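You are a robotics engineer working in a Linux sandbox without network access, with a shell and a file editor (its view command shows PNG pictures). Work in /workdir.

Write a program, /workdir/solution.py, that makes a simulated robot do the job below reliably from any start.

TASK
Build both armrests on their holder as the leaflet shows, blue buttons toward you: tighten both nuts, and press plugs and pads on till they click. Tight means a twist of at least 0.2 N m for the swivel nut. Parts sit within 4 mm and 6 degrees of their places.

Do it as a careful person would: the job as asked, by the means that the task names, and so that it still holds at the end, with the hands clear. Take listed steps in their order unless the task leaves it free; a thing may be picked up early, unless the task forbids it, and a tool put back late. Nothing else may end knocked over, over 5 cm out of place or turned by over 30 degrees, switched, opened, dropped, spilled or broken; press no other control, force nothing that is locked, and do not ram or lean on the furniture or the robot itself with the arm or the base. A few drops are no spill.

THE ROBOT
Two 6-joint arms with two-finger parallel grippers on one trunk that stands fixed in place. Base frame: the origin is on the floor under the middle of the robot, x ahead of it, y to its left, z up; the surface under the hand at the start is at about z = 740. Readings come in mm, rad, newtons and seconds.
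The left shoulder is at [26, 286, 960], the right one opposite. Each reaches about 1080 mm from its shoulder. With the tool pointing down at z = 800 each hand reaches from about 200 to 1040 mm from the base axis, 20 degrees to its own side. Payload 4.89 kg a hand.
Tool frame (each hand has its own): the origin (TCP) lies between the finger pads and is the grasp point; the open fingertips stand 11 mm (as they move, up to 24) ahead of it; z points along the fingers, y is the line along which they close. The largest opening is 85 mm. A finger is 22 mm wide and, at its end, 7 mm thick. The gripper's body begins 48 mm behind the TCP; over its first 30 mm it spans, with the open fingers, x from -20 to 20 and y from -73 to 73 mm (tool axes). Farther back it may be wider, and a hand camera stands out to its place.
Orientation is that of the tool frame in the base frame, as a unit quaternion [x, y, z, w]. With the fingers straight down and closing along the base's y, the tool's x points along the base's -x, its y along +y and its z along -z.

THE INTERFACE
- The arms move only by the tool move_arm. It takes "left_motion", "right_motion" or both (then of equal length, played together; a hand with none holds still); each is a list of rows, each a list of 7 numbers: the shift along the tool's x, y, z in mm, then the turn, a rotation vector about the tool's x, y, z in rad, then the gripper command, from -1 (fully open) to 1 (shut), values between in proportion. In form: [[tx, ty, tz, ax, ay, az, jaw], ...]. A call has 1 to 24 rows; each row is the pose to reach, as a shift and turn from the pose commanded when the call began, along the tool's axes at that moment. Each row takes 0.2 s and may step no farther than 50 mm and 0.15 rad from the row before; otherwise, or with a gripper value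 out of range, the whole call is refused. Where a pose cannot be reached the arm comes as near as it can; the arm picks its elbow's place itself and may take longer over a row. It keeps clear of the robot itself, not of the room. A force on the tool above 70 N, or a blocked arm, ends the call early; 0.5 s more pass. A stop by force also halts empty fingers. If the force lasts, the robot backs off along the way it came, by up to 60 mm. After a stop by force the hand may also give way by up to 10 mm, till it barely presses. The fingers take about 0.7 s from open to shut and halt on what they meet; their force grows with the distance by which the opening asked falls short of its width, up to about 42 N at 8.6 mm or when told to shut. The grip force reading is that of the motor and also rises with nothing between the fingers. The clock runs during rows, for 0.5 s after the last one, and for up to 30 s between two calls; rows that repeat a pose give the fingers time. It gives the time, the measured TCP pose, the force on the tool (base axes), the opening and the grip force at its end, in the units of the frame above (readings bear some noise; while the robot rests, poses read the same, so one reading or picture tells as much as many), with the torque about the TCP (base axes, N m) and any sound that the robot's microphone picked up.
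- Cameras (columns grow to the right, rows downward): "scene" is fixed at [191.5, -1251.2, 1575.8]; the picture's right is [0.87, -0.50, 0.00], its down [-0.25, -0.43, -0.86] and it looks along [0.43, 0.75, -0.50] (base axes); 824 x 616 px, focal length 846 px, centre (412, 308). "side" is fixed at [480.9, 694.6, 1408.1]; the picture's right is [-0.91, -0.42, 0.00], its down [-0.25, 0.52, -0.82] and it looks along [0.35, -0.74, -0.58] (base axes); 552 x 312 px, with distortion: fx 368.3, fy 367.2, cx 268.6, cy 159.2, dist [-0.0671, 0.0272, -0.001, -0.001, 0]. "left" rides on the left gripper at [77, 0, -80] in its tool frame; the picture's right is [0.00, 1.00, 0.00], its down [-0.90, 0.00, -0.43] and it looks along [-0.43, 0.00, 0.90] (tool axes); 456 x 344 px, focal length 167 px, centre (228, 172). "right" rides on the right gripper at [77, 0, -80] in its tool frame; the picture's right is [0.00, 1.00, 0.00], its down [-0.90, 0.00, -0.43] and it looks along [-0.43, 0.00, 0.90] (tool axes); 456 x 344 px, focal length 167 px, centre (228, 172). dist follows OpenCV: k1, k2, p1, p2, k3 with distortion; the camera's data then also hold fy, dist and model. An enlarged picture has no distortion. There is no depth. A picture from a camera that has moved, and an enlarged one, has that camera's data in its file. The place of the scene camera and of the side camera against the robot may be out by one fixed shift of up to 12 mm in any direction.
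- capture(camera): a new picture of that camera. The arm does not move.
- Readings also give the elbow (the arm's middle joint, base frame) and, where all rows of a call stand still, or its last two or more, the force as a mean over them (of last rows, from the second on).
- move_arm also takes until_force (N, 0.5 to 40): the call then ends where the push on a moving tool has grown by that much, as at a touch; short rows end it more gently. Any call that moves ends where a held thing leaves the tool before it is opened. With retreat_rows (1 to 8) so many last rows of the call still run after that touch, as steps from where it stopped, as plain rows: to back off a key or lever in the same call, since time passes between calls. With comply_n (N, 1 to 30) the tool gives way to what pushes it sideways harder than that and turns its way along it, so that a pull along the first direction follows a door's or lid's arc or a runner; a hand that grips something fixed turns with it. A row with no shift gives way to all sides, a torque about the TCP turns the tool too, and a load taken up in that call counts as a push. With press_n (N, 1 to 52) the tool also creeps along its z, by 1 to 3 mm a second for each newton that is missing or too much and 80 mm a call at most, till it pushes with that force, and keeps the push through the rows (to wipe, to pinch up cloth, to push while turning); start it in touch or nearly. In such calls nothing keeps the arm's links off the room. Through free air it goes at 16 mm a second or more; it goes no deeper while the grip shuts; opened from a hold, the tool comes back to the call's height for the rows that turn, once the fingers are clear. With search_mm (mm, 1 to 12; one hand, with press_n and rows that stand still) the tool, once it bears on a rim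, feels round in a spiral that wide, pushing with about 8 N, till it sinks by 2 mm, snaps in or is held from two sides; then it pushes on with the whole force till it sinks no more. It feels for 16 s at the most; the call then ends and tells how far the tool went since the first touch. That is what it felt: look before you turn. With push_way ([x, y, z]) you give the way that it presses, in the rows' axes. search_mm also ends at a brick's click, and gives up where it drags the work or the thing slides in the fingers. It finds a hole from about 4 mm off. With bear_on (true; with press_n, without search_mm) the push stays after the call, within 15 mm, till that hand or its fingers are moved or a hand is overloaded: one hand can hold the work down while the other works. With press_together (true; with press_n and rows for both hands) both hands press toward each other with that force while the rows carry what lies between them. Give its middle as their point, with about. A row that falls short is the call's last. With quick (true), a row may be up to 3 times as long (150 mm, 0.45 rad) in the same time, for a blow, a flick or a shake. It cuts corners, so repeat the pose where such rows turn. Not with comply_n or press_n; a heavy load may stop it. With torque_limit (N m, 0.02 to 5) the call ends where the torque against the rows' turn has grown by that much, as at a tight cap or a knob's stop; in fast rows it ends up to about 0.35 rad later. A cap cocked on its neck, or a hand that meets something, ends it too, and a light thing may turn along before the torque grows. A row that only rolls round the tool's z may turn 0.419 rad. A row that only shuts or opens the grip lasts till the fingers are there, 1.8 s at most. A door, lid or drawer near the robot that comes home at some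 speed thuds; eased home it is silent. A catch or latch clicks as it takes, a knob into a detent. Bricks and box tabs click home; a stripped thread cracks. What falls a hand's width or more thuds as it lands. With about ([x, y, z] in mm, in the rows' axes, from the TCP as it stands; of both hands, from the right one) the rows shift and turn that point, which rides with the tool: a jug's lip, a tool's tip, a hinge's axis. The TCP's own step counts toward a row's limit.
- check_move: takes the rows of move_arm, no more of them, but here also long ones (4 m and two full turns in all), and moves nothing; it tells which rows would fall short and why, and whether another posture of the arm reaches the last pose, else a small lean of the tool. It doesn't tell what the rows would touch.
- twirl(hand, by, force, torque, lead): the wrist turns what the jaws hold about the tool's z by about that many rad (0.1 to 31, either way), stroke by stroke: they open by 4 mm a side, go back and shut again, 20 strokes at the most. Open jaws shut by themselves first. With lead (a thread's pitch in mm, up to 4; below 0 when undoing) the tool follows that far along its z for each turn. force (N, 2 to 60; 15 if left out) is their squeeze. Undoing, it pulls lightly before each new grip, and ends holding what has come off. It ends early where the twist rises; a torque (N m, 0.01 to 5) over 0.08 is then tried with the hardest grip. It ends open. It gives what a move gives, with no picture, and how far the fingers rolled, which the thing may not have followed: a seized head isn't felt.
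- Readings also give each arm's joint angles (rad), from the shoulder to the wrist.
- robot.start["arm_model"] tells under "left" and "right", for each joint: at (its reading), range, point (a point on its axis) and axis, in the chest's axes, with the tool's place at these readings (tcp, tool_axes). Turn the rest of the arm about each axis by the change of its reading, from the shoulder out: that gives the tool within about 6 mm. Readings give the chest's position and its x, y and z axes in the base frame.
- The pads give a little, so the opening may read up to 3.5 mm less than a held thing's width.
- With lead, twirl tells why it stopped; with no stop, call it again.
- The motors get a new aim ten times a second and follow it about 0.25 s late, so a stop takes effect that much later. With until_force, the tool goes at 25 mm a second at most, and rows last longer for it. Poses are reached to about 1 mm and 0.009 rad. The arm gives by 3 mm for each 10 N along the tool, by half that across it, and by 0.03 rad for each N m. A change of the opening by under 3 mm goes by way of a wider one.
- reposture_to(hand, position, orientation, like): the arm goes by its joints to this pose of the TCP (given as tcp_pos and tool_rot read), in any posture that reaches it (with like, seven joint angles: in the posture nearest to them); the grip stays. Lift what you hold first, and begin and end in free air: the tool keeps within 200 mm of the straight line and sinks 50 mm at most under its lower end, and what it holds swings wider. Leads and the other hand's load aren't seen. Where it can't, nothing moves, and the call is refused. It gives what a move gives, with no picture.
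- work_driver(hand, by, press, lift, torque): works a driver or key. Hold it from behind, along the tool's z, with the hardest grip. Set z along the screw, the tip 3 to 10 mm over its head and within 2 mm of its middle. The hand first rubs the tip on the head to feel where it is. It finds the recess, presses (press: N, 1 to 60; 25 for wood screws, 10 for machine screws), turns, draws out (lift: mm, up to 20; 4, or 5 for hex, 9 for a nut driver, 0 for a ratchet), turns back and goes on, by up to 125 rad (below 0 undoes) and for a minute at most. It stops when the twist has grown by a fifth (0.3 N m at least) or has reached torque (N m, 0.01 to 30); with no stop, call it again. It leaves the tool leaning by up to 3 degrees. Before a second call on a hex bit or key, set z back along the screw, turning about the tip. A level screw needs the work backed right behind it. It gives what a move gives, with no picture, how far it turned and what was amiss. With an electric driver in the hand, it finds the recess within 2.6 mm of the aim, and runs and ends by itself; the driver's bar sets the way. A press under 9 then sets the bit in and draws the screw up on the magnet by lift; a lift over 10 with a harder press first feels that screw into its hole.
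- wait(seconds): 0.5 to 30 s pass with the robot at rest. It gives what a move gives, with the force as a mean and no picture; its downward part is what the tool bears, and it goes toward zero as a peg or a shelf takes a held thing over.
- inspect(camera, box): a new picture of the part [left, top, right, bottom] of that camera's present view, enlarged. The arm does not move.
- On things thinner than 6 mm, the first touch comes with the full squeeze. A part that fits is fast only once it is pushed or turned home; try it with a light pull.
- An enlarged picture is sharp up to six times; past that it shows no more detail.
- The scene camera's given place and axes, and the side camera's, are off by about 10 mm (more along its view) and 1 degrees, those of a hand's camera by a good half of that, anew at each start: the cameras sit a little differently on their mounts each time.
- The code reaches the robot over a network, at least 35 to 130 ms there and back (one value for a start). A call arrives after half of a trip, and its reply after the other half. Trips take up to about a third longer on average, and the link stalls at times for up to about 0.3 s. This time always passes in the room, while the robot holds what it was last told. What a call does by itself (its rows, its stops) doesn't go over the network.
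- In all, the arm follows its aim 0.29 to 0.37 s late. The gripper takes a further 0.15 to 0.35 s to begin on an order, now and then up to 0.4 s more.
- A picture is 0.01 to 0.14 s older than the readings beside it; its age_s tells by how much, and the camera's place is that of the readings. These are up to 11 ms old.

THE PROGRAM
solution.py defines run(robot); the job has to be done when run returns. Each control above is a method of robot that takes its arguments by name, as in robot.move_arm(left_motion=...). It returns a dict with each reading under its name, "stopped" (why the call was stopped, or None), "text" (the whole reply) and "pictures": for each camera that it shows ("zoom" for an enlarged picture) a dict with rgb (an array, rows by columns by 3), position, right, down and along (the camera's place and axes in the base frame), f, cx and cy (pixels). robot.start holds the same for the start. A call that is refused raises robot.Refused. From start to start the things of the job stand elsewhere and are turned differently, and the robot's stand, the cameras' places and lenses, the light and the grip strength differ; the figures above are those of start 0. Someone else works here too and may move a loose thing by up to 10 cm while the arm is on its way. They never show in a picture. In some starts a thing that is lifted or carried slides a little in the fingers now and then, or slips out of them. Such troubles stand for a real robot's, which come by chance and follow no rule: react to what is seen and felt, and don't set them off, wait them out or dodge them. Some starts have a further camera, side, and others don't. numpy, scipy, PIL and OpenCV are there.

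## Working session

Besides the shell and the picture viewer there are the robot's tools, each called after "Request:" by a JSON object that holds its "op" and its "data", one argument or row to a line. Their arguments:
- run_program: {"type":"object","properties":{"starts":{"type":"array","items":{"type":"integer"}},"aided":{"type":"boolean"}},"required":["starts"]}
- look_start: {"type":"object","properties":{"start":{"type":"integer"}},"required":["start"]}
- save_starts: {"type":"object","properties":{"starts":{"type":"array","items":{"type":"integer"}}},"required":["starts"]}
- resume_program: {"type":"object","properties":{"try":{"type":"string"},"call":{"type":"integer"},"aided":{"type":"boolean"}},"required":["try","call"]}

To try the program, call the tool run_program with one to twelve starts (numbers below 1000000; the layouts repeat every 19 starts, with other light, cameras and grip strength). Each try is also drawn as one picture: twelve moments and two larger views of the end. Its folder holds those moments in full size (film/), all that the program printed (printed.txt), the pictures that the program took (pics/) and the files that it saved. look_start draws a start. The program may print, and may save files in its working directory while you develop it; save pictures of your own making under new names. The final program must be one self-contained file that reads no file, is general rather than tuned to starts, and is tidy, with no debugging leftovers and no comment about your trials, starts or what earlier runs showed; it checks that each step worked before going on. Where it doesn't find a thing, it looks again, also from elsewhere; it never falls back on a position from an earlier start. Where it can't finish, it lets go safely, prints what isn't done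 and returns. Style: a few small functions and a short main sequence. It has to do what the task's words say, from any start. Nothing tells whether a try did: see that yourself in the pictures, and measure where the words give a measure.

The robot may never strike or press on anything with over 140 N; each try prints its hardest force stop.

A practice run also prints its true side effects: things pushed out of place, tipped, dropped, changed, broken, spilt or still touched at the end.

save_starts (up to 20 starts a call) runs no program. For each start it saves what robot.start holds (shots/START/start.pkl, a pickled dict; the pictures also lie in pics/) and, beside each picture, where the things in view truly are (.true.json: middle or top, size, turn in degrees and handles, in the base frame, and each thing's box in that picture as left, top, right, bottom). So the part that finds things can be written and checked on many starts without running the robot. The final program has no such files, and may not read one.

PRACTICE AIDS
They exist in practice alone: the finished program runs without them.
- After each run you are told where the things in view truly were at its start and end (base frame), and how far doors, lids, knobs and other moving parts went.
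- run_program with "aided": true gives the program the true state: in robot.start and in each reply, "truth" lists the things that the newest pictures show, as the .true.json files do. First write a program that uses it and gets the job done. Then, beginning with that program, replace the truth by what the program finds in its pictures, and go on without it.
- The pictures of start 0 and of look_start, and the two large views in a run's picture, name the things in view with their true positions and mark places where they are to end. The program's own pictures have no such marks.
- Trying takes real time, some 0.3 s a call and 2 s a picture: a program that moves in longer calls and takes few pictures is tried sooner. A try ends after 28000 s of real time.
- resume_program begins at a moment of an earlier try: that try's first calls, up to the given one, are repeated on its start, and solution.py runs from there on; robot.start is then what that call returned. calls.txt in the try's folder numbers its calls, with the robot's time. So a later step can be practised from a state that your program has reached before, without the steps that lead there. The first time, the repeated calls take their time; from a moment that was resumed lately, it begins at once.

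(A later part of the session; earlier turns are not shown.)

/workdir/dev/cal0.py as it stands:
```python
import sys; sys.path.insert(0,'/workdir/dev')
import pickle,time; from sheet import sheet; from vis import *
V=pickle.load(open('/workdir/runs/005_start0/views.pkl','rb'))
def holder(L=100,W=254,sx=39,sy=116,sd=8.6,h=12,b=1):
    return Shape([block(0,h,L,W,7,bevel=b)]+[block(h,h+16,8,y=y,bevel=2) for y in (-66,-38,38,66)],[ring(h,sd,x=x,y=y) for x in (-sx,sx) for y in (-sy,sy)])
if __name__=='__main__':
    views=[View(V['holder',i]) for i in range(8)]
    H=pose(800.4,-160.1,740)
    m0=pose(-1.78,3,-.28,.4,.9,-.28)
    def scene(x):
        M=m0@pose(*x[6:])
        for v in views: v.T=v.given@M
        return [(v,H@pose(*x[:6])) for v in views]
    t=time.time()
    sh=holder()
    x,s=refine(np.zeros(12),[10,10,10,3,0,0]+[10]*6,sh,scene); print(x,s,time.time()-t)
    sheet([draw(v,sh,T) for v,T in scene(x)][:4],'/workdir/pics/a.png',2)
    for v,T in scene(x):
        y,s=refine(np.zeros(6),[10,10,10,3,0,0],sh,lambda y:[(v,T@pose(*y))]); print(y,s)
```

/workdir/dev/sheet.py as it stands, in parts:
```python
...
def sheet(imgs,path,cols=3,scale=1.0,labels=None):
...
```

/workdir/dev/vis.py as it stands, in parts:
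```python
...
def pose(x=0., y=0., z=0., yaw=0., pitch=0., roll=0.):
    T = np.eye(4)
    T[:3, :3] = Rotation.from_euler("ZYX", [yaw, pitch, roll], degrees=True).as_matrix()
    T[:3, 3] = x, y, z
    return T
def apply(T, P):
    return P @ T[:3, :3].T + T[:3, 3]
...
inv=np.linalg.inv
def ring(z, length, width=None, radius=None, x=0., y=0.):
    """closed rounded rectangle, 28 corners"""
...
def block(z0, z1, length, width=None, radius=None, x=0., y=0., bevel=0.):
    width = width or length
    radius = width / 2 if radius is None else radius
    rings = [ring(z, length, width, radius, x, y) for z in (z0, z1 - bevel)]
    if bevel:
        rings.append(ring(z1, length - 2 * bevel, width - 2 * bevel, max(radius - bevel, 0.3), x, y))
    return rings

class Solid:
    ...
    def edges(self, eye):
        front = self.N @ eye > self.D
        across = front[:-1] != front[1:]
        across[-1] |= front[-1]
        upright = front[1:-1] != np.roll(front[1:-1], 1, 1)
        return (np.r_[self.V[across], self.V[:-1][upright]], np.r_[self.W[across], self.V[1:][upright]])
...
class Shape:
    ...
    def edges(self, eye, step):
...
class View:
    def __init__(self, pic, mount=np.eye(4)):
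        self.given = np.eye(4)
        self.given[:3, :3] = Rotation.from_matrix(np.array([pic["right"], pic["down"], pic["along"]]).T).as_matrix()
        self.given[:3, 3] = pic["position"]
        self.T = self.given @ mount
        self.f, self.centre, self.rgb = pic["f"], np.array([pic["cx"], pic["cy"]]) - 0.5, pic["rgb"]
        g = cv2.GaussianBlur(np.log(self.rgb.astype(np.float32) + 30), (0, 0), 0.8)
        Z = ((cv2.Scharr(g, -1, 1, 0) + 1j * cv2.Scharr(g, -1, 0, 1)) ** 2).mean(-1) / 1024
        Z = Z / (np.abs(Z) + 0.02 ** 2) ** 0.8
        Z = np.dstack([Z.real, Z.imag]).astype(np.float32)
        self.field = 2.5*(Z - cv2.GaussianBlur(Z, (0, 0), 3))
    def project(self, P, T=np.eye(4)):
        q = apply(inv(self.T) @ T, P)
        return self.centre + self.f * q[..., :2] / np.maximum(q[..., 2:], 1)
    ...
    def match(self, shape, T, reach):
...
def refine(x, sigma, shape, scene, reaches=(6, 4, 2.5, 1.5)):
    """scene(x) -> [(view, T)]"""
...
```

Request:
{"op": "run_program", "data": {
  "starts": [0],
  "aided": true
}}

```text
start 0: the program ran to its end; ended at 164 s after 151 calls; force stops 0; side effects: none; picture: runs/006_start0/film.png
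truly, at the start (base frame, mm): armrest column middle [1041.0, 284.0, 796.0], turned 158.0 degrees; guide collar middle [864.0, 235.0, 748.0], turned 62.0 degrees; armrest sleeve middle [854.0, 348.0, 821.0], turned 2.0 degrees; swivel latch middle [719.0, 41.0, 753.0], turned 51.0 degrees; swivel disc middle [661.0, -26.0, 744.0], turned 126.0 degrees; swivel plate middle [948.0, 107.0, 749.0], turned -91.0 degrees; brass spacer middle [710.0, 231.0, 744.0], turned -167.0 degrees; armrest column middle [1006.0, -614.0, 796.0], turned 54.0 degrees; guide collar middle [744.0, -409.0, 748.0], turned 68.0 degrees; armrest sleeve middle [856.0, -697.0, 821.0], turned 54.0 degrees; swivel latch middle [929.0, -498.0, 753.0], turned 110.0 degrees; swivel disc middle [839.0, -464.0, 744.0], turned -144.0 degrees; swivel plate middle [895.0, -370.0, 749.0], turned 103.0 degrees; brass spacer middle [682.0, -310.0, 744.0], turned 3.0 degrees; glide plug middle [630.0, 201.0, 750.0], turned -161.0 degrees; swivel nut middle [773.0, 281.0, 747.0], turned -164.0 degrees
truly, at the end (base frame, mm): armrest column middle [1041.0, 284.0, 796.0], turned 158.0 degrees; guide collar middle [864.0, 235.0, 748.0], turned 62.0 degrees; armrest sleeve middle [854.0, 348.0, 821.0], turned 2.0 degrees; swivel latch middle [719.0, 41.0, 753.0], turned 51.0 degrees; swivel disc middle [661.0, -26.0, 744.0], turned 126.0 degrees; swivel plate middle [948.0, 107.0, 749.0], turned -91.0 degrees; brass spacer middle [710.0, 231.0, 744.0], turned -167.0 degrees; armrest column middle [1006.0, -614.0, 796.0], turned 54.0 degrees; guide collar middle [744.0, -409.0, 748.0], turned 68.0 degrees; armrest sleeve middle [856.0, -697.0, 821.0], turned 54.0 degrees; swivel latch middle [929.0,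 -498.0, 753.0], turned 110.0 degrees; swivel disc middle [839.0, -464.0, 744.0], turned -144.0 degrees; swivel plate middle [895.0, -370.0, 749.0], turned 103.0 degrees; brass spacer middle [682.0, -310.0, 744.0], turned 3.0 degrees; glide plug middle [630.0, 201.0, 750.0], turned -161.0 degrees; swivel nut middle [773.0, 281.0, 747.0], turned -164.0 degrees
      0.63995736]
[800, -108, 758] 0 35 35 [-0.2 -0.1 -0.2] [-1.81922437 -1.6        -0.31704929]
[708, -128, 752] 0 0 0 [0.  0.  0.3] [0.6 0.  0.2]
[708, -128, 752] 0 0 28 [ 0.5  0.3 -0.3] [-0.80040307  0.          0.33995736]
[708, -128, 752] 0 35 35 [ 0.1  0.1 -0.4] [ 1.08077563 -0.2        -0.01704929]
[682, -310, 746] 0 0 0 [-0.2  0.1  0.1] [-0.7 -0.4 -3.2]
[682, -310, 746] 0 0 28 [0.2 0.2 0.2] [-0.20040307 -2.          3.63995736]
[682, -310, 746] 0 35 35 [ 0.5 -0.4 -0.4] [ 1.68077563  0.9        -1.31704929]
[762, -333, 748] 0 0 0 [-0.2  0.   0.1] [-3.6 -0.5  0.7]
[762, -333, 748] 0 0 28 [0.9 0.5 0.3] [ 0.39959693 -0.4         0.53995736]
[762, -333, 748] 0 35 35 [ 0.2 -0.1 -0.5] [0.88077563 1.3        0.38295071]
[744, -409, 750] 0 0 0 [-0.1  0.   0. ] [ 0.4 -1.7 -0.7]
[744, -409, 750] 0 0 28 [0.3 0.1 0.1] [ 0.69959693 -0.9        -0.96004264]
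[744, -409, 750] 0 35 35 [ 0.3  0.1 -0.8] [-0.91922437  2.3         1.68295071]
[839, -464, 746] 0 0 0 [ 0.5 -0.2 -0.2] [ 1.5 -1.6 -1.9]
[839, -464, 746] 0 0 28 [0.4 0.3 0.1] [-0.20040307  1.5         1.03995736]
[839, -464, 746] 0 35 35 [ 0.2  0.1 -0.2] [-0.91922437 -0.3        -0.11704929]
[895, -370, 750] 0 0 0 [ 0.4 -0.4 -0.3] [-0.7 -2.4  1.3]
[895, -370, 750] 0 0 28 [ 0.2  0.1 -0.3] [-0.70040307  0.8        -2.36004264]
[895, -370, 750] 0 35 35 [ 0.4 -0.2 -0.6] [ 1.88077563 -0.3         1.28295071]
[929, -498, 755] 0 0 0 [0.1 0.1 0.2] [-18.9  13.6  -7.4]
[929, -498, 755] 0 0 28 [-0.1  0.4  0.1] [-0.70040307 -0.5        -0.66004264]
[929, -498, 755] 0 35 35 [0.1 0.  0. ] [ 1.58077563 -1.7         0.58295071]
[910, -180, 760] 0 0 0 [-0.2 -0.1  0.3] [-17.6 -35.7  -7.3]
[910, -180, 760] 0 0 28 [ 0.2  0.  -0.7] [ 1.79959693 -0.9        -0.86004264]
[910, -180, 760] 0 35 35 [ 0.4 -0.3 -0.5] [0.98077563 1.1        0.38295071]
[856, -697, 850] 0 0 0 [ 0.1  0.2 -0.3] [-27.3  31.8   3. ]
[856, -697, 850] 0 0 28 [-0.1  0.   0.4] [0.58374381 1.6        1.35152957]
[856, -697, 850] -40 35 28 [ 0.1 -0.1  0. ] [ 1.79432267 -3.67060149 -0.97075199]
[856, -697, 820] -75 50 25 [-0.1 -0.1 -0.3] [-1.1715083   0.89971515  0.59187312]
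[1006, -614, 800] -35 50 25 [-0.4 -0.2 -0.5] [ 1.12784444 -1.16992198 -0.70812688]
[1020, -595, 800] 0 25 0 [0.4 0.2 0.8] [ 0.78558751 -1.2        -1.47700782]
[1080, -160, 860] 0 25 25 [ 0.  -0.1 -0.4] [0.84350557 0.7        0.29222074]
[1080, -160, 860] 35 25 25 [0.  0.1 0.1] [ 0.64338569 -0.43952129 -0.98654023]
[600, 150, 1050] 90 65 25 [ 0.3 -0.1 -0.1] [ 0.8        -1.94622912  0.82376134]
```

```bash
cd /workdir; sed -i 's/005_start0/006_start0/; s/for i in range(8)\]/for i in list(range(10))+["raw","z4"]]/' dev/cal0.py; sed -i 's/h+16/h+14/' dev/cal0.py; python3 dev/cal0.py; python3 - <<'EOF'
import sys; sys.path.insert(0,'/workdir/dev')
import pickle; from sheet import sheet
V=pickle.load(open('/workdir/runs/006_start0/views.pkl','rb'))
K=[k for k in V if k[0] not in ('holder','handpose') and (k[1]==2 or k[0] in ('sleeve','column','leaflet','hand'))]
sheet([V[k]['rgb'] for k in K],'/workdir/pics/b.png',4,1,K)
print([ (k,V[k]) for k in V if k[0]=='handpose'])
EOF
```

```text
[-0.24 -0.22  0.06  0.03  0.    0.    1.41 -0.61  0.01 -0.19 -0.22 -0.14] 0.4675745031162955 1.3018617630004883
[ 0.23 -0.3   0.29  0.04  0.    0.  ] 0.48183123306078984
[ 0.06 -0.04  0.16  0.02  0.    0.  ] 0.48737309381468596
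[-0.12  0.15 -0.26  0.04  0.    0.  ] 0.49429270710546075
[-0.54 -0.09  0.38  0.02  0.    0.  ] 0.5433683880195095
[-0.29  0.07  0.08  0.04  0.    0.  ] 0.5042144579047327
[ 0.15 -0.02 -0.08  0.03  0.    0.  ] 0.48643312041076187
[ 0.32 -0.11 -0.42  0.13  0.    0.  ] 0.49193654202284054
[-0.91  0.44  1.11  0.05  0.    0.  ] 0.5402962149717284
[-1.03  0.03  0.82 -0.2   0.    0.  ] 0.3570349460588061
[-0.34 -0.27  0.66  0.02  0.    0.  ] 0.4412716652340198
[-0.4  -0.19  0.65 -0.09  0.    0.  ] 0.47722908508185063
[-2.08 -1.94  3.81 -0.07  0.    0.  ] 0.4491768798692451
[(('handpose', 0), (array([600.1, 150.9, 948.9]), array([[-0.999998,  0.      , -0.002   ],
       [ 0.      ,  1.      ,  0.      ],
       [ 0.002   ,  0.      , -0.999998]]))), (('handpose', 1), (array([599.8, 149.3, 951.8]), array([[-1.41342403e-03, -9.99995006e-01, -2.82684806e-03],
       [-9.99999001e-01,  1.41342403e-03,  1.99777248e-06],
       [ 1.99777248e-06,  2.82684806e-03, -9.99996004e-01]]))), (('handpose', 2), (array([600.3, 150.2, 949.9]), array([[ 0.00281982, -0.999987  ,  0.00424924],
       [-0.999987  , -0.00283783, -0.00423723],
       [ 0.00424924, -0.00423723, -0.99998199]])))]
```

View /workdir/pics/b.png

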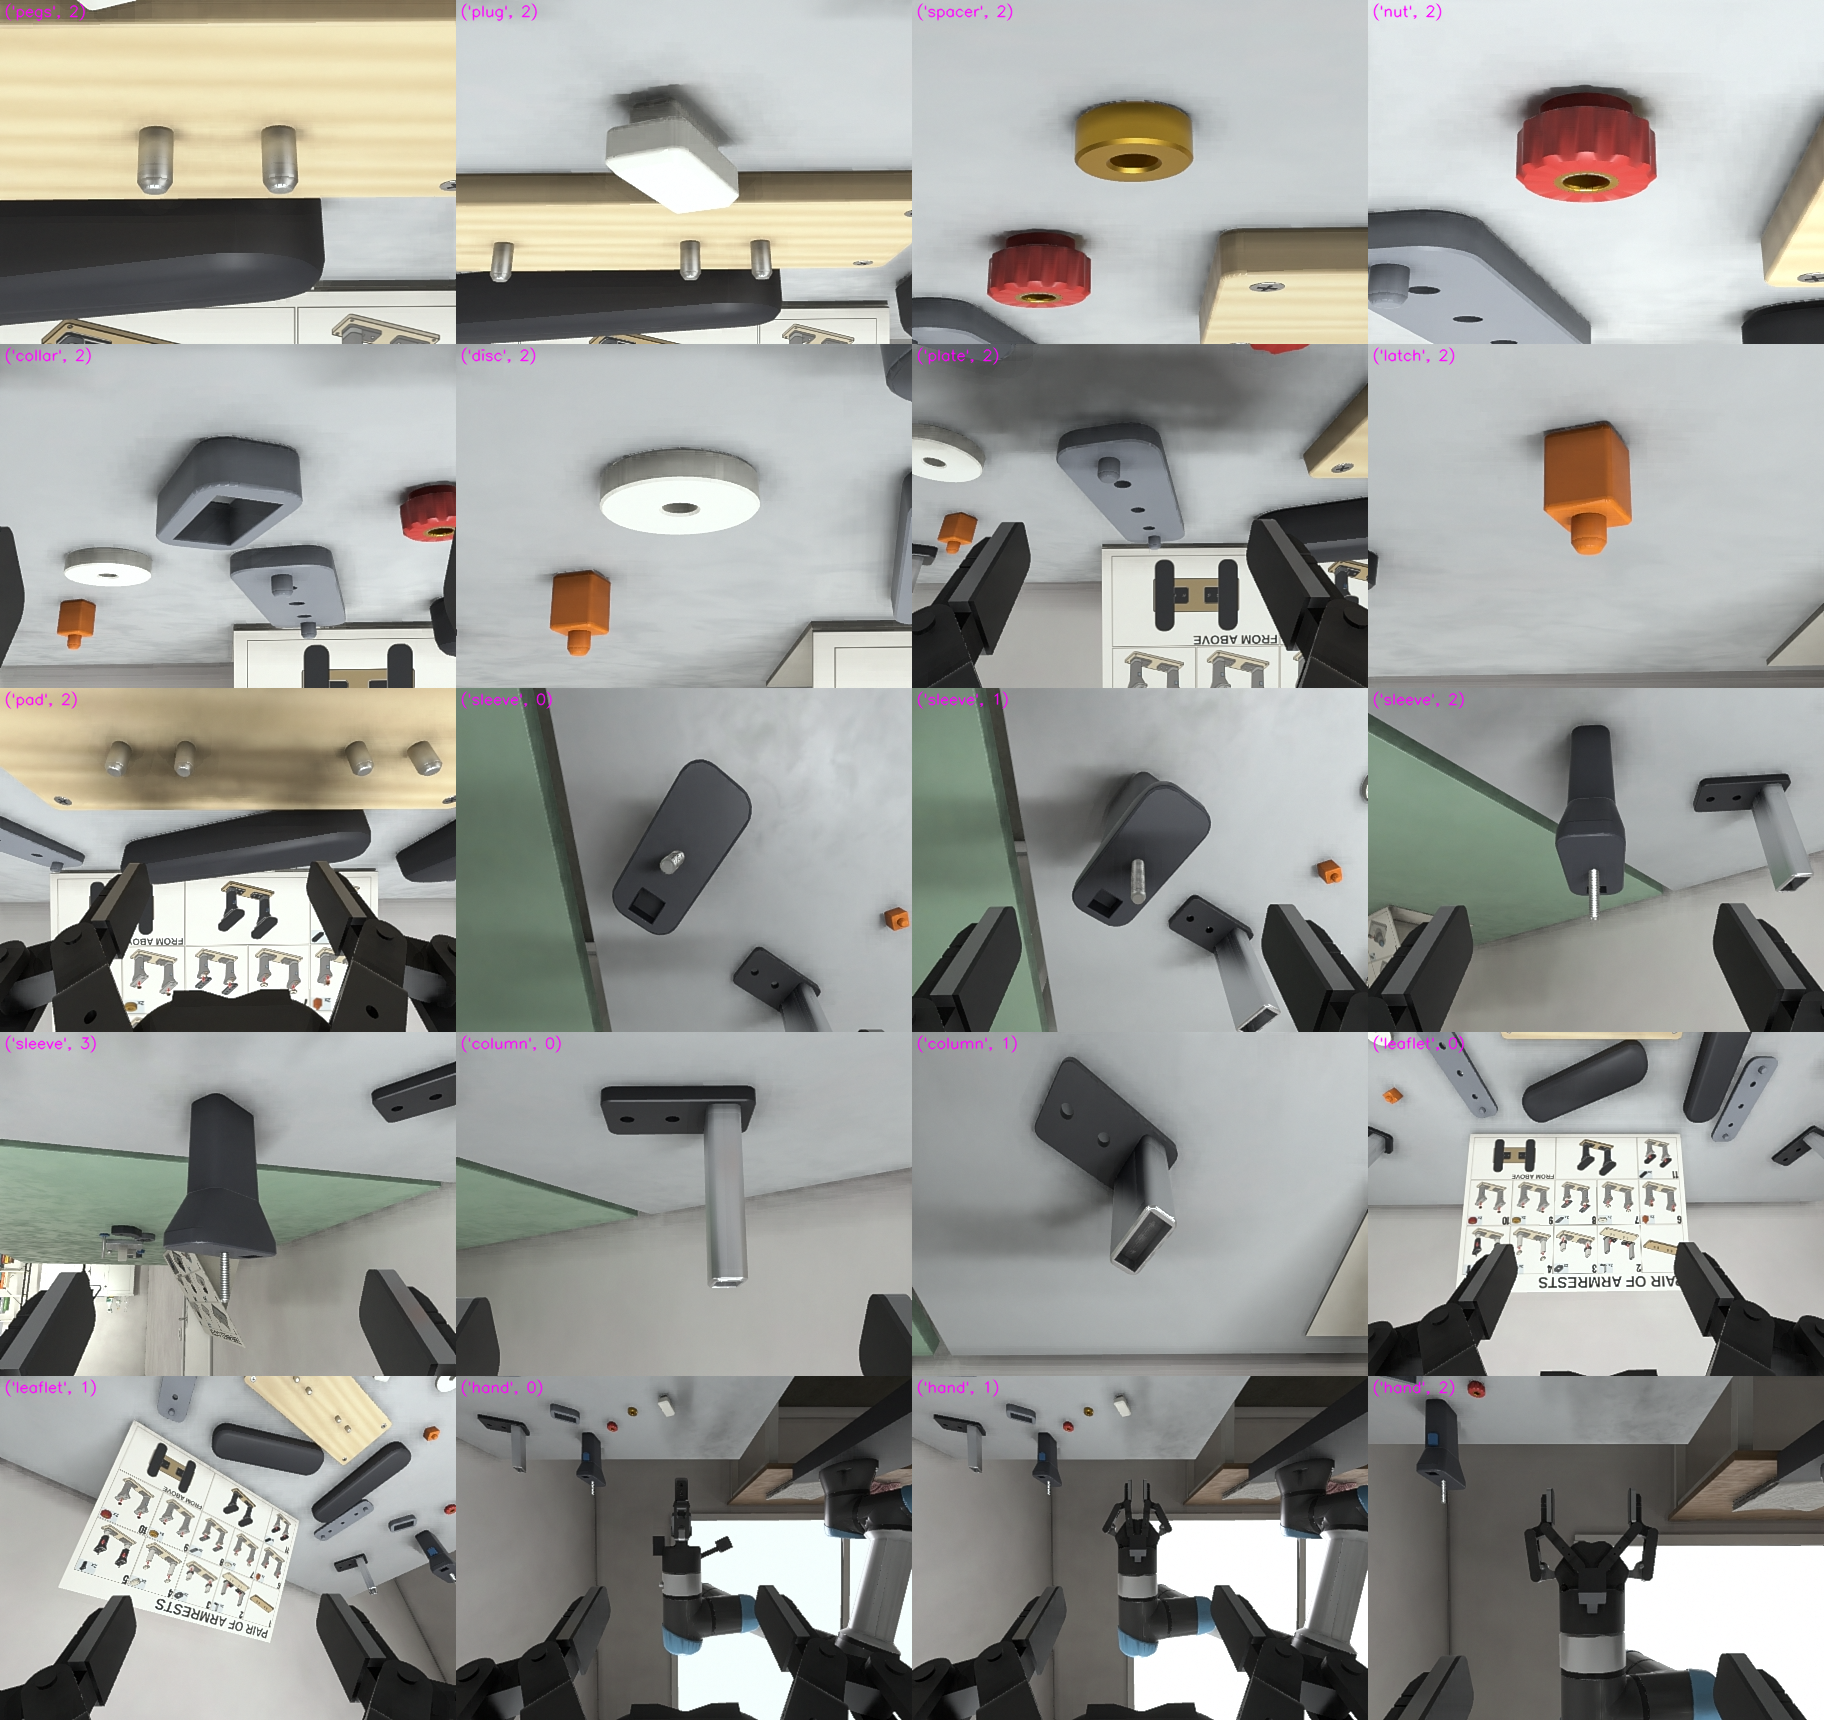

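```bash
cd /workdir; cat > dev/shapefit.py <<'EOF'
import sys; sys.path.insert(0,'/workdir/dev')
import pickle,time; from sheet import sheet; from vis import *
from scipy.spatial import cKDTree
def shapefit(build, q0, sigma, scene, x0, xs, reaches=(5,3,2,1.5,1.5)):
    """build(**q)->Shape ; scene(x)->[(view,T)]"""
    names=list(q0); p=np.r_[[q0[n] for n in names],x0].astype(float); p0=p.copy()
    sg=np.r_[[sigma.get(n,2.) for n in names],xs]; free=sg>0; nq=len(names)
    def get(p): return build(**dict(zip(names,p[:nq]))), scene(p[nq:])
    for reach in reaches:
        sh,sc=get(p)
        found=[v.match(sh,T,reach) for v,T in sc]
        def res(p):
            sh,sc=get(p); out=[]
            for (v,T),(P0,uv,n,w) in zip(sc,found):
                eye=(inv(T)@v.T)[:3,3]
                P,t=sh.edges(eye,0.25)
                d,i=cKDTree(P).query(P0)
                Q=P[i]+t[i]*((P0-P[i])*t[i]).sum(1)[:,None]
                out.append(((v.project(Q,T)-uv)*n).sum(1))
            return np.concatenate(out)
        w=np.concatenate([f[3] for f in found])
        r=res(p); J=[]
        for k in np.flatnonzero(free):
            d=np.zeros_like(p); d[k]=0.05; J.append(((res(p+d)-r)/0.05))
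        J=np.array(J).T
        ok=np.abs(J).max(1)<60
        dx=np.zeros(free.sum())
        for it in range(6):
            ww=ok*w/(1+((r+J@dx)/(0.3*reach))**2)
            A=J.T@(J*ww[:,None])+np.diag(1/sg[free]**2)
            dx=-np.linalg.solve(A,J.T@(ww*r)+(p-p0)[free]/sg[free]**2)
        p[free]+=dx
    print({n:round(float(a),2) for n,a in zip(names,p)},p[nq:],'score',w.mean(),'res',np.median(np.abs(r)))
    return get(p),p[nq:]
V=pickle.load(open('/workdir/runs/006_start0/views.pkl','rb'))
if __name__=='__main__':
    def holder(L,W,sx,sy,sd,h,b,r,ph,pb,pd,p1,p2):
        return Shape([block(0,h,L,W,r,bevel=b)]+[block(h,h+ph,pd,y=y,bevel=pb) for y in (-p2,-p1,p1,p2)],[ring(h,sd,x=x,y=y) for x in (-sx,sx) for y in (-sy,sy)])
    keys=[('holder',i) for i in list(range(10))+['z4']]+[('pegs',i) for i in range(3)]+[('nut',0),('nut',1),('nut',2),('plug',1),('plug',2),('spacer',2),('pad',0),('pad',1)]
    views=[View(V[k]) for k in keys]
    H=pose(800.2,-160.3,740)
    m0=pose(-0.4,2.4,-.28,.2,.68,-.42)
    def scene(x):
        M=m0@pose(*x[6:12])
        for v,k in zip(views,keys): v.T=v.given@M; v.f=V[k]['f']*(1+x[12]/100)
        return [(v,H@pose(*x[:6])) for v in views]
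    for fs in (0,2):
        (sh,sc),x=shapefit(holder,dict(L=100,W=254,sx=39,sy=116,sd=8.6,h=12,b=1,r=7,ph=14,pb=2,pd=8,p1=38,p2=66),{},scene,np.zeros(13),[10,10,10,3,0,0]+[10]*6+[fs])
        for k,(v,T) in zip(keys,sc):
            y,s=refine(np.zeros(6),[10,10,10,3,0,0],sh,lambda y:[(v,T@pose(*y))],(2,1.5)); print(k,y,s)
        if fs==0: np.save('/workdir/dev/m0r.npy',m0@pose(*x[6:12]))
EOF
time python3 dev/shapefit.py
```

```text
{'L': 99.17, 'W': 255.01, 'sx': 39.34, 'sy': 117.11, 'sd': 6.78, 'h': 11.73, 'b': 0.11, 'r': 5.86, 'ph': 14.25, 'pb': 1.94, 'pd': 7.97, 'p1': 37.12, 'p2': 65.14} [-0.07 -0.   -0.36  0.03  0.    0.   -0.22  0.67 -0.56  0.1   0.02  0.14  0.  ] score 0.48796542462582626 res 0.4999999636414489
('holder', 0) [ 0.27 -0.09 -0.31 -0.08  0.    0.  ] 0.5362360681946806
('holder', 1) [ 0.14 -0.07 -0.26 -0.03  0.    0.  ] 0.5257017846238519
('holder', 2) [-0.11  0.05 -0.88 -0.07  0.    0.  ] 0.5375963325487142
('holder', 3) [-0.3  -0.02  0.09 -0.05  0.    0.  ] 0.5988318837098435
('holder', 4) [-0.23  0.05 -0.28 -0.08  0.    0.  ] 0.5434982109434143
('holder', 5) [ 0.18  0.11 -0.54 -0.01  0.    0.  ] 0.5328668840582145
('holder', 6) [ 0.22  0.27 -0.22  0.03  0.    0.  ] 0.5429088270005453
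('holder', 7) [-0.26  0.37  0.09 -0.09  0.    0.  ] 0.5688025688104481
('holder', 8) [-0.25  0.2   0.31 -0.03  0.    0.  ] 0.395859817526032
('holder', 9) [-0.39 -0.05  0.1  -0.06  0.    0.  ] 0.4777819193072295
('holder', 'z4') [-0.12 -0.16  0.02  0.01  0.    0.  ] 0.5144756884753595
('pegs', 0) [-0.02  0.11 -0.74 -0.07  0.    0.  ] 0.4589439258833069
('pegs', 1) [ 0.31  0.07 -0.5  -0.03  0.    0.  ] 0.5800610129917461
('pegs', 2) [-0.1  -0.05  0.08  0.04  0.    0.  ] 0.5075302273246128
('nut', 0) [ 0.   -0.02 -0.    0.    0.    0.  ] 0.20823464256785282
('nut', 1) [ 2.24  0.95 -4.13 -0.    0.    0.  ] 0.3142674751658201
('nut', 2) [ 0.88 -0.02 -0.34  0.6   0.    0.  ] 0.2326117602219356
('plug', 1) [ 4.24 -0.   -6.02 -0.01  0.    0.  ] 0.34937978790992874
('plug', 2) [-0.19  0.03  0.28  0.17  0.    0.  ] 0.4935743000443997
('spacer', 2) [-1.45 -0.51  0.51 -0.3   0.    0.  ] 0.2623557405769924
('pad', 0) [ 0.01 -0.06 -0.59  0.09  0.    0.  ] 0.3590351456150435
('pad', 1) [0.07 0.11 0.   0.1  0.   0.  ] 0.5793389012952036
{'L': 99.21, 'W': 254.97, 'sx': 39.23, 'sy': 117.06, 'sd': 6.9, 'h': 11.66, 'b': -0.02, 'r': 5.73, 'ph': 14.28, 'pb': 1.9, 'pd': 7.94, 'p1': 37.12, 'p2': 65.15} [-0.16 -0.04 -0.2  -0.    0.    0.   -0.26  0.81 -1.82  0.12  0.03  0.15  0.58] score 0.4717733340239058 res 0.49999998888884406
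('holder', 0) [ 0.46 -0.11 -0.56 -0.09  0.    0.  ] 0.5484283430754913
('holder', 1) [ 0.26 -0.03 -0.51 -0.02  0.    0.  ] 0.533751030461166
('holder', 2) [-0.14  0.11 -1.28 -0.03  0.    0.  ] 0.552464928314573
('holder', 3) [-0.16  0.06  0.01 -0.    0.    0.  ] 0.6034142943895481
('holder', 4) [-0.05  0.06 -0.61 -0.05  0.    0.  ] 0.5809176770203373
('holder', 5) [ 0.17  0.11 -0.82  0.01  0.    0.  ] 0.565214225520524
('holder', 6) [ 0.35  0.3  -0.51  0.04  0.    0.  ] 0.5621581830813864
('holder', 7) [ 0.19  0.39 -0.7  -0.1   0.    0.  ] 0.5855042844580804
('holder', 8) [-0.34  0.19  0.15 -0.05  0.    0.  ] 0.42589216555443077
('holder', 9) [-0.32  0.01  0.03 -0.01  0.    0.  ] 0.4878790005987844
('holder', 'z4') [ 0.04 -0.08 -0.07  0.02  0.    0.  ] 0.4917193041222799
('pegs', 0) [ 0.02  0.15 -0.53 -0.06  0.    0.  ] 0.4621343412728159
('pegs', 1) [ 0.55  0.09 -0.8  -0.02  0.    0.  ] 0.5247949715206082
('pegs', 2) [ 0.31 -0.03 -0.08  0.05  0.    0.  ] 0.49184780517102944
('nut', 0) [-0.   -0.03 -0.01 -0.06  0.    0.  ] 0.21728292576591404
('nut', 1) [ 0.92  0.1  -0.73  0.11  0.    0.  ] 0.3132790324938924
('nut', 2) [ 0.54  0.11 -0.36  0.66  0.    0.  ] 0.2461556944651069
('plug', 1) [  8.77   0.02 -12.1    0.2    0.     0.  ] 0.3618715226646722
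('plug', 2) [ 0.36  0.06 -0.    0.12  0.    0.  ] 0.4847988331732216
('spacer', 2) [-3.39 -0.76  0.89 -0.05  0.    0.  ] 0.2576079520762621
('pad', 0) [-0.27  0.07 -0.71  0.12  0.    0.  ] 0.4407098584324234
('pad', 1) [0.04 0.25 0.1  0.11 0.   0.  ] 0.5898144778241307
real	6m6.413s
user	9m50.610s
sys	1m59.477s
```

```bash
cd /workdir; python3 - <<'EOF'
import re
s=open('dev/vis.py').read()
old=s[s.index("        g = cv2.GaussianBlur(np.log"):s.index("    def project(self, P")]
new='''        rgb = self.rgb.astype(np.float32)
        grey = rgb.mean(2, keepdims=True)
        g = cv2.GaussianBlur(grey + 2 * (rgb - grey), (0, 0), 0.8)
        Z = ((cv2.Scharr(g, -1, 1, 0) + 1j * cv2.Scharr(g, -1, 0, 1)) ** 2).mean(-1) / 1024
        Z /= (cv2.GaussianBlur(grey, (0, 0), 8) + 30) ** 2
        Z = Z / (np.abs(Z) + 0.02 ** 2) ** 0.8
        Z = np.dstack([Z.real, Z.imag]).astype(np.float32)
        self.field = 2.5*(Z - cv2.GaussianBlur(Z, (0, 0), 3))
'''
s=s.replace(old,new); open('dev/vis.py','w').write(s)
EOF
export OMP_NUM_THREADS=1 OPENBLAS_NUM_THREADS=1
cat > dev/cal1.py <<'EOF'
import sys; sys.path.insert(0,'/workdir/dev')
import pickle,time; from sheet import sheet; from vis import *
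V=pickle.load(open('/workdir/runs/006_start0/views.pkl','rb'))
keys=[('holder',i) for i in list(range(10))]+[('nut',0),('nut',1),('nut',2),('plug',1),('plug',2),('spacer',2),('pad',0),('pad',1)]
views=[View(V[k]) for k in keys]
H=pose(800.15,-160.3,740); m0=np.load('/workdir/dev/m0r.npy')
obs=[]
for k,v in zip(keys,views):
    v.T=v.given@m0
    for j,(x,y) in enumerate([(-39,-117),(-39,117),(39,117),(39,-117)]):
        T=H@pose(x,y,12); u=v.project(np.zeros(3),T)
        if not(15<u[0]<440 and 15<u[1]<330): continue
        best=max((refine(np.zeros(2),[2,2],Shape([],[ring(0,d)]),lambda p:[(v,T@pose(*p))],(2.5,1.5,1))+(d,) for d in (8,8.4,8.8,9.2)),key=lambda a:a[1])
        obs.append((v,j,v.project(np.zeros(3),T@pose(*best[0])),k)); print(k,j,best)
for free_f in (0,1):
    def res(x):
        out=[]
        for v,j,u,k in obs:
            v.T=v.given@m0@pose(*x[:6]); v.f=V[k]['f']*(1+free_f*x[18]/100); P=x[6:18].reshape(4,3)[j]
            out+=list((v.project(P)-u)*apply(inv(v.T),P)[2]/v.f)
        return np.array(out)
    S=apply(H,np.array([(-39,-117,12),(-39,117,12),(39,117,12),(39,-117,12.)]))
    r=least_squares(res,np.r_[np.zeros(6),S.ravel(),0],loss='soft_l1',f_scale=0.2)
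    print(r.x[:6],r.x[18],'\n',r.x[6:18].reshape(4,3),np.median(np.abs(r.fun)))
    if not free_f: np.save('/workdir/dev/m1r.npy',m0@pose(*r.x[:6]))
    print(r.fun.reshape(-1,2).T)
EOF
time python3 dev/cal1.py
```

```text
('holder', 0) 0 (array([0.06, 1.05]), np.float64(0.5822707176703139), 8.4)
('holder', 0) 1 (array([-0.18, -1.3 ]), np.float64(0.6011701203813693), 8.4)
('holder', 0) 2 (array([ 0.64, -0.94]), np.float64(0.6555027536507556), 8.4)
('holder', 0) 3 (array([0.49, 0.72]), np.float64(0.4893808504252586), 8.4)
('holder', 1) 1 (array([ 0.42, -1.17]), np.float64(0.49810929712398666), 9.2)
('holder', 1) 2 (array([ 0.39, -0.68]), np.float64(0.7540945173212831), 8)
('holder', 1) 3 (array([-0.2 ,  1.17]), np.float64(0.5018435695293197), 9.2)
('holder', 2) 0 (array([0.03, 1.11]), np.float64(0.6317403787390363), 8)
('holder', 2) 1 (array([ 0.  , -0.29]), np.float64(0.4092610514530102), 8.4)
('holder', 2) 2 (array([ 0.46, -1.51]), np.float64(0.6949679815696346), 8)
('holder', 2) 3 (array([-0.17,  1.07]), np.float64(0.6218181504184473), 8.4)
('holder', 3) 0 (array([0.03, 0.93]), np.float64(0.849506068257452), 8)
('holder', 3) 1 (array([-0.18, -1.07]), np.float64(0.8457091746343169), 8.8)
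('holder', 3) 2 (array([-0.34, -1.09]), np.float64(0.8990281924510348), 8)
('holder', 3) 3 (array([-0.15,  1.04]), np.float64(0.8585077547710732), 8)
('holder', 4) 0 (array([-0.11,  1.28]), np.float64(0.5762502966268731), 8.4)
('holder', 4) 1 (array([-0.2 , -0.91]), np.float64(0.6596148100753372), 8.4)
('holder', 4) 2 (array([ 0.06, -0.8 ]), np.float64(0.5442326801745139), 8.4)
('holder', 4) 3 (array([-0.1 ,  0.59]), np.float64(0.8256034099481825), 8)
('holder', 5) 0 (array([0.37, 0.71]), np.float64(0.7137334922149206), 8)
('holder', 5) 1 (array([ 0.35, -0.96]), np.float64(0.5678127104947124), 8.4)
('holder', 5) 3 (array([0.57, 1.19]), np.float64(0.6341408863820609), 8)
('holder', 6) 0 (array([0.42, 1.24]), np.float64(0.5300918416228987), 8)
('holder', 6) 2 (array([ 0.42, -1.01]), np.float64(0.6570290299069459), 8.8)
('holder', 6) 3 (array([0.03, 1.23]), np.float64(0.7359228727951491), 8.4)
('holder', 7) 0 (array([0.14, 0.49]), np.float64(0.751364071178491), 8)
('holder', 7) 1 (array([ 0.31, -0.8 ]), np.float64(0.6927509167447634), 8)
('holder', 7) 2 (array([-0.32, -0.97]), np.float64(0.8350958659529328), 8)
('holder', 7) 3 (array([0.14, 1.23]), np.float64(0.9185315496385144), 8.4)
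('holder', 8) 0 (array([0.37, 1.03]), np.float64(0.5943045986928439), 8)
('holder', 8) 1 (array([ 0.41, -0.78]), np.float64(0.7852970770281671), 8)
('holder', 8) 2 (array([-0.03, -0.04]), np.float64(0.008997773907578919), 8)
('holder', 8) 3 (array([-0.01,  0.04]), np.float64(0.007947841032876395), 9.2)
('holder', 9) 0 (array([-0.25,  1.01]), np.float64(0.5016008750101496), 9.2)
('holder', 9) 1 (array([ 0.08, -1.12]), np.float64(0.47889820977979913), 9.2)
('holder', 9) 2 (array([ 0.1 , -1.24]), np.float64(0.7720077891598746), 8)
('holder', 9) 3 (array([-0.06,  0.92]), np.float64(0.7757974365162491), 8)
('plug', 2) 2 (array([-1.17, -1.23]), np.float64(0.46543890582150566), 8.8)
('spacer', 2) 0 (array([-2.04,  0.57]), np.float64(0.4943403453033224), 9.2)
('pad', 1) 2 (array([ 0.21, -1.04]), np.float64(0.6944692248328121), 8.4)
('pad', 1) 3 (array([-0.22,  1.23]), np.float64(0.5253026618713158), 8.4)
[-0.28  0.31  0.31  0.03  0.06  0.08] 0.0 
 [[ 761.28 -276.42  751.5 ]
 [ 761.35  -44.27  751.89]
 [ 839.54  -44.07  751.42]
 [ 839.1  -276.18  751.85]] 0.13396022037852412
[[-0.08  0.23  0.06  0.19  0.33 -0.05 -0.18 -0.06  0.14 -0.18 -0.12  0.01  0.02  0.02 -0.01  0.08  0.31  0.11  0.29 -0.3  -0.16 -0.52 -0.35 -0.18 -0.11  0.37 -0.15
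  -0.   -0.29 -0.11 -0.04 -0.8   0.98  0.11  0.05  0.2   0.1   0.14  0.15 -0.05 -0.08]
 [-0.01  0.33 -0.46 -0.51  0.03 -0.25 -0.05 -0.39 -0.38  0.43 -0.12 -0.21  0.17  0.12  0.09  0.3   0.2   0.03 -0.21 -0.17  0.    0.3   0.16  0.1   0.07 -0.06 -0.1
   0.4   0.05 -0.29 -0.27  0.11  0.17  0.19  0.02 -0.06 -0.1  -0.09  0.13 -0.06  0.  ]]
[-0.28  0.31  0.33  0.03  0.06  0.08] -0.008280177409088676 
 [[ 761.28 -276.42  751.5 ]
 [ 761.35  -44.27  751.89]
 [ 839.54  -44.07  751.42]
 [ 839.1  -276.18  751.85]] 0.1340123911766623
[[-0.08  0.23  0.06  0.19  0.33 -0.05 -0.18 -0.06  0.14 -0.18 -0.12  0.01  0.02  0.02 -0.01  0.08  0.31  0.12  0.29 -0.3  -0.16 -0.52 -0.35 -0.18 -0.11  0.38 -0.15
  -0.01 -0.28 -0.11 -0.04 -0.8   0.98  0.11  0.05  0.2   0.1   0.14  0.15 -0.05 -0.09]
 [-0.01  0.33 -0.45 -0.51  0.03 -0.25 -0.05 -0.39 -0.38  0.43 -0.12 -0.21  0.17  0.12  0.09  0.3   0.19  0.03 -0.21 -0.17  0.    0.3   0.16  0.1   0.07 -0.06 -0.1
   0.4   0.05 -0.29 -0.27  0.1   0.17  0.19  0.02 -0.05 -0.1  -0.09  0.13 -0.06  0.  ]]
real	0m9.271s
user	0m8.896s
sys	0m0.245s
```

```bash
cd /workdir; export OMP_NUM_THREADS=1 OPENBLAS_NUM_THREADS=1; cat > dev/o2.py <<'EOF'
import sys; sys.path.insert(0,'/workdir/dev')
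import pickle,time; from sheet import sheet; from vis import *
V=pickle.load(open('/workdir/runs/006_start0/views.pkl','rb'))
m=np.load('/workdir/dev/m1r.npy')
def grid(o,half,res,step,cy=0):
    o=o.copy(); hx,hy=half
    for x in np.arange(-(hx//step)*step,hx+1e-6,step):
        c=int(round((x+hx)/res)); o[::4,c]=(255,0,255) if x else (0,255,0); cv2.putText(o,f'{x:.0f}',(c+1,10),0,0.35,(255,0,0))
    for y in np.arange(-(hy//step)*step,hy+1e-6,step):
        c=int(round((hy-y)/res)); o[c,::4]=(255,0,255) if y+cy else (0,255,0); cv2.putText(o,f'{y+cy:.0f}',(1,c-1),0,0.35,(255,0,0))
    return o
def plane(k,O,ex,ey,half,res,step,cy=0,g=0.6):
    v=View(V[k],m); X,Y=np.meshgrid(np.arange(-half[0],half[0]+1e-6,res),cy-np.arange(-half[1],half[1]+1e-6,res))
    P=np.array(O)+X[...,None]*np.array(ex)+Y[...,None]*np.array(ey)
    o=cv2.remap(v.rgb,v.project(P).astype(np.float32),None,cv2.INTER_CUBIC)
    return grid(np.clip((o/255.)**g*255,0,255).astype(np.uint8),half,res,step,cy)
if __name__=='__main__':
    ims=[plane(('hand',i),V['handpose',i][0],(1,0,0),(0,0,1),(140,180),0.45,20,140,0.45) for i in range(3)]
    sheet(ims,'/workdir/pics/a.png',3)
    c,s=np.cos(np.radians(54)),np.sin(np.radians(54))
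    ims=[plane(('sleeve',3),(856,-696.5,740),(-s,c,0),(0,0,1),(70,90),0.25,10,80),plane(('sleeve',2),(856,-696.5,740),(c,s,0),(0,0,1),(70,90),0.25,10,80),plane(('column',0),(1006,-613.5,740),(c,s,0),(0,0,1),(70,90),0.25,10,80)]
    ims+=[plane(('nut',2),(761.5,-333.5,740),(0,1,0),(0,0,1),(17.5,22.5),0.0625,2.5,10),plane(('latch',2),(929,-498,740),(0,1,0),(0,0,1),(17.5,22.5),0.0625,2.5,10),plane(('pegs',2),(800.2,-95,752),(0,1,0),(0,0,1),(17.5,22.5),0.0625,2.5,10)]
    sheet(ims,'/workdir/pics/b.png',3)
EOF
python3 dev/o2.py
```

```text
(no output)
```

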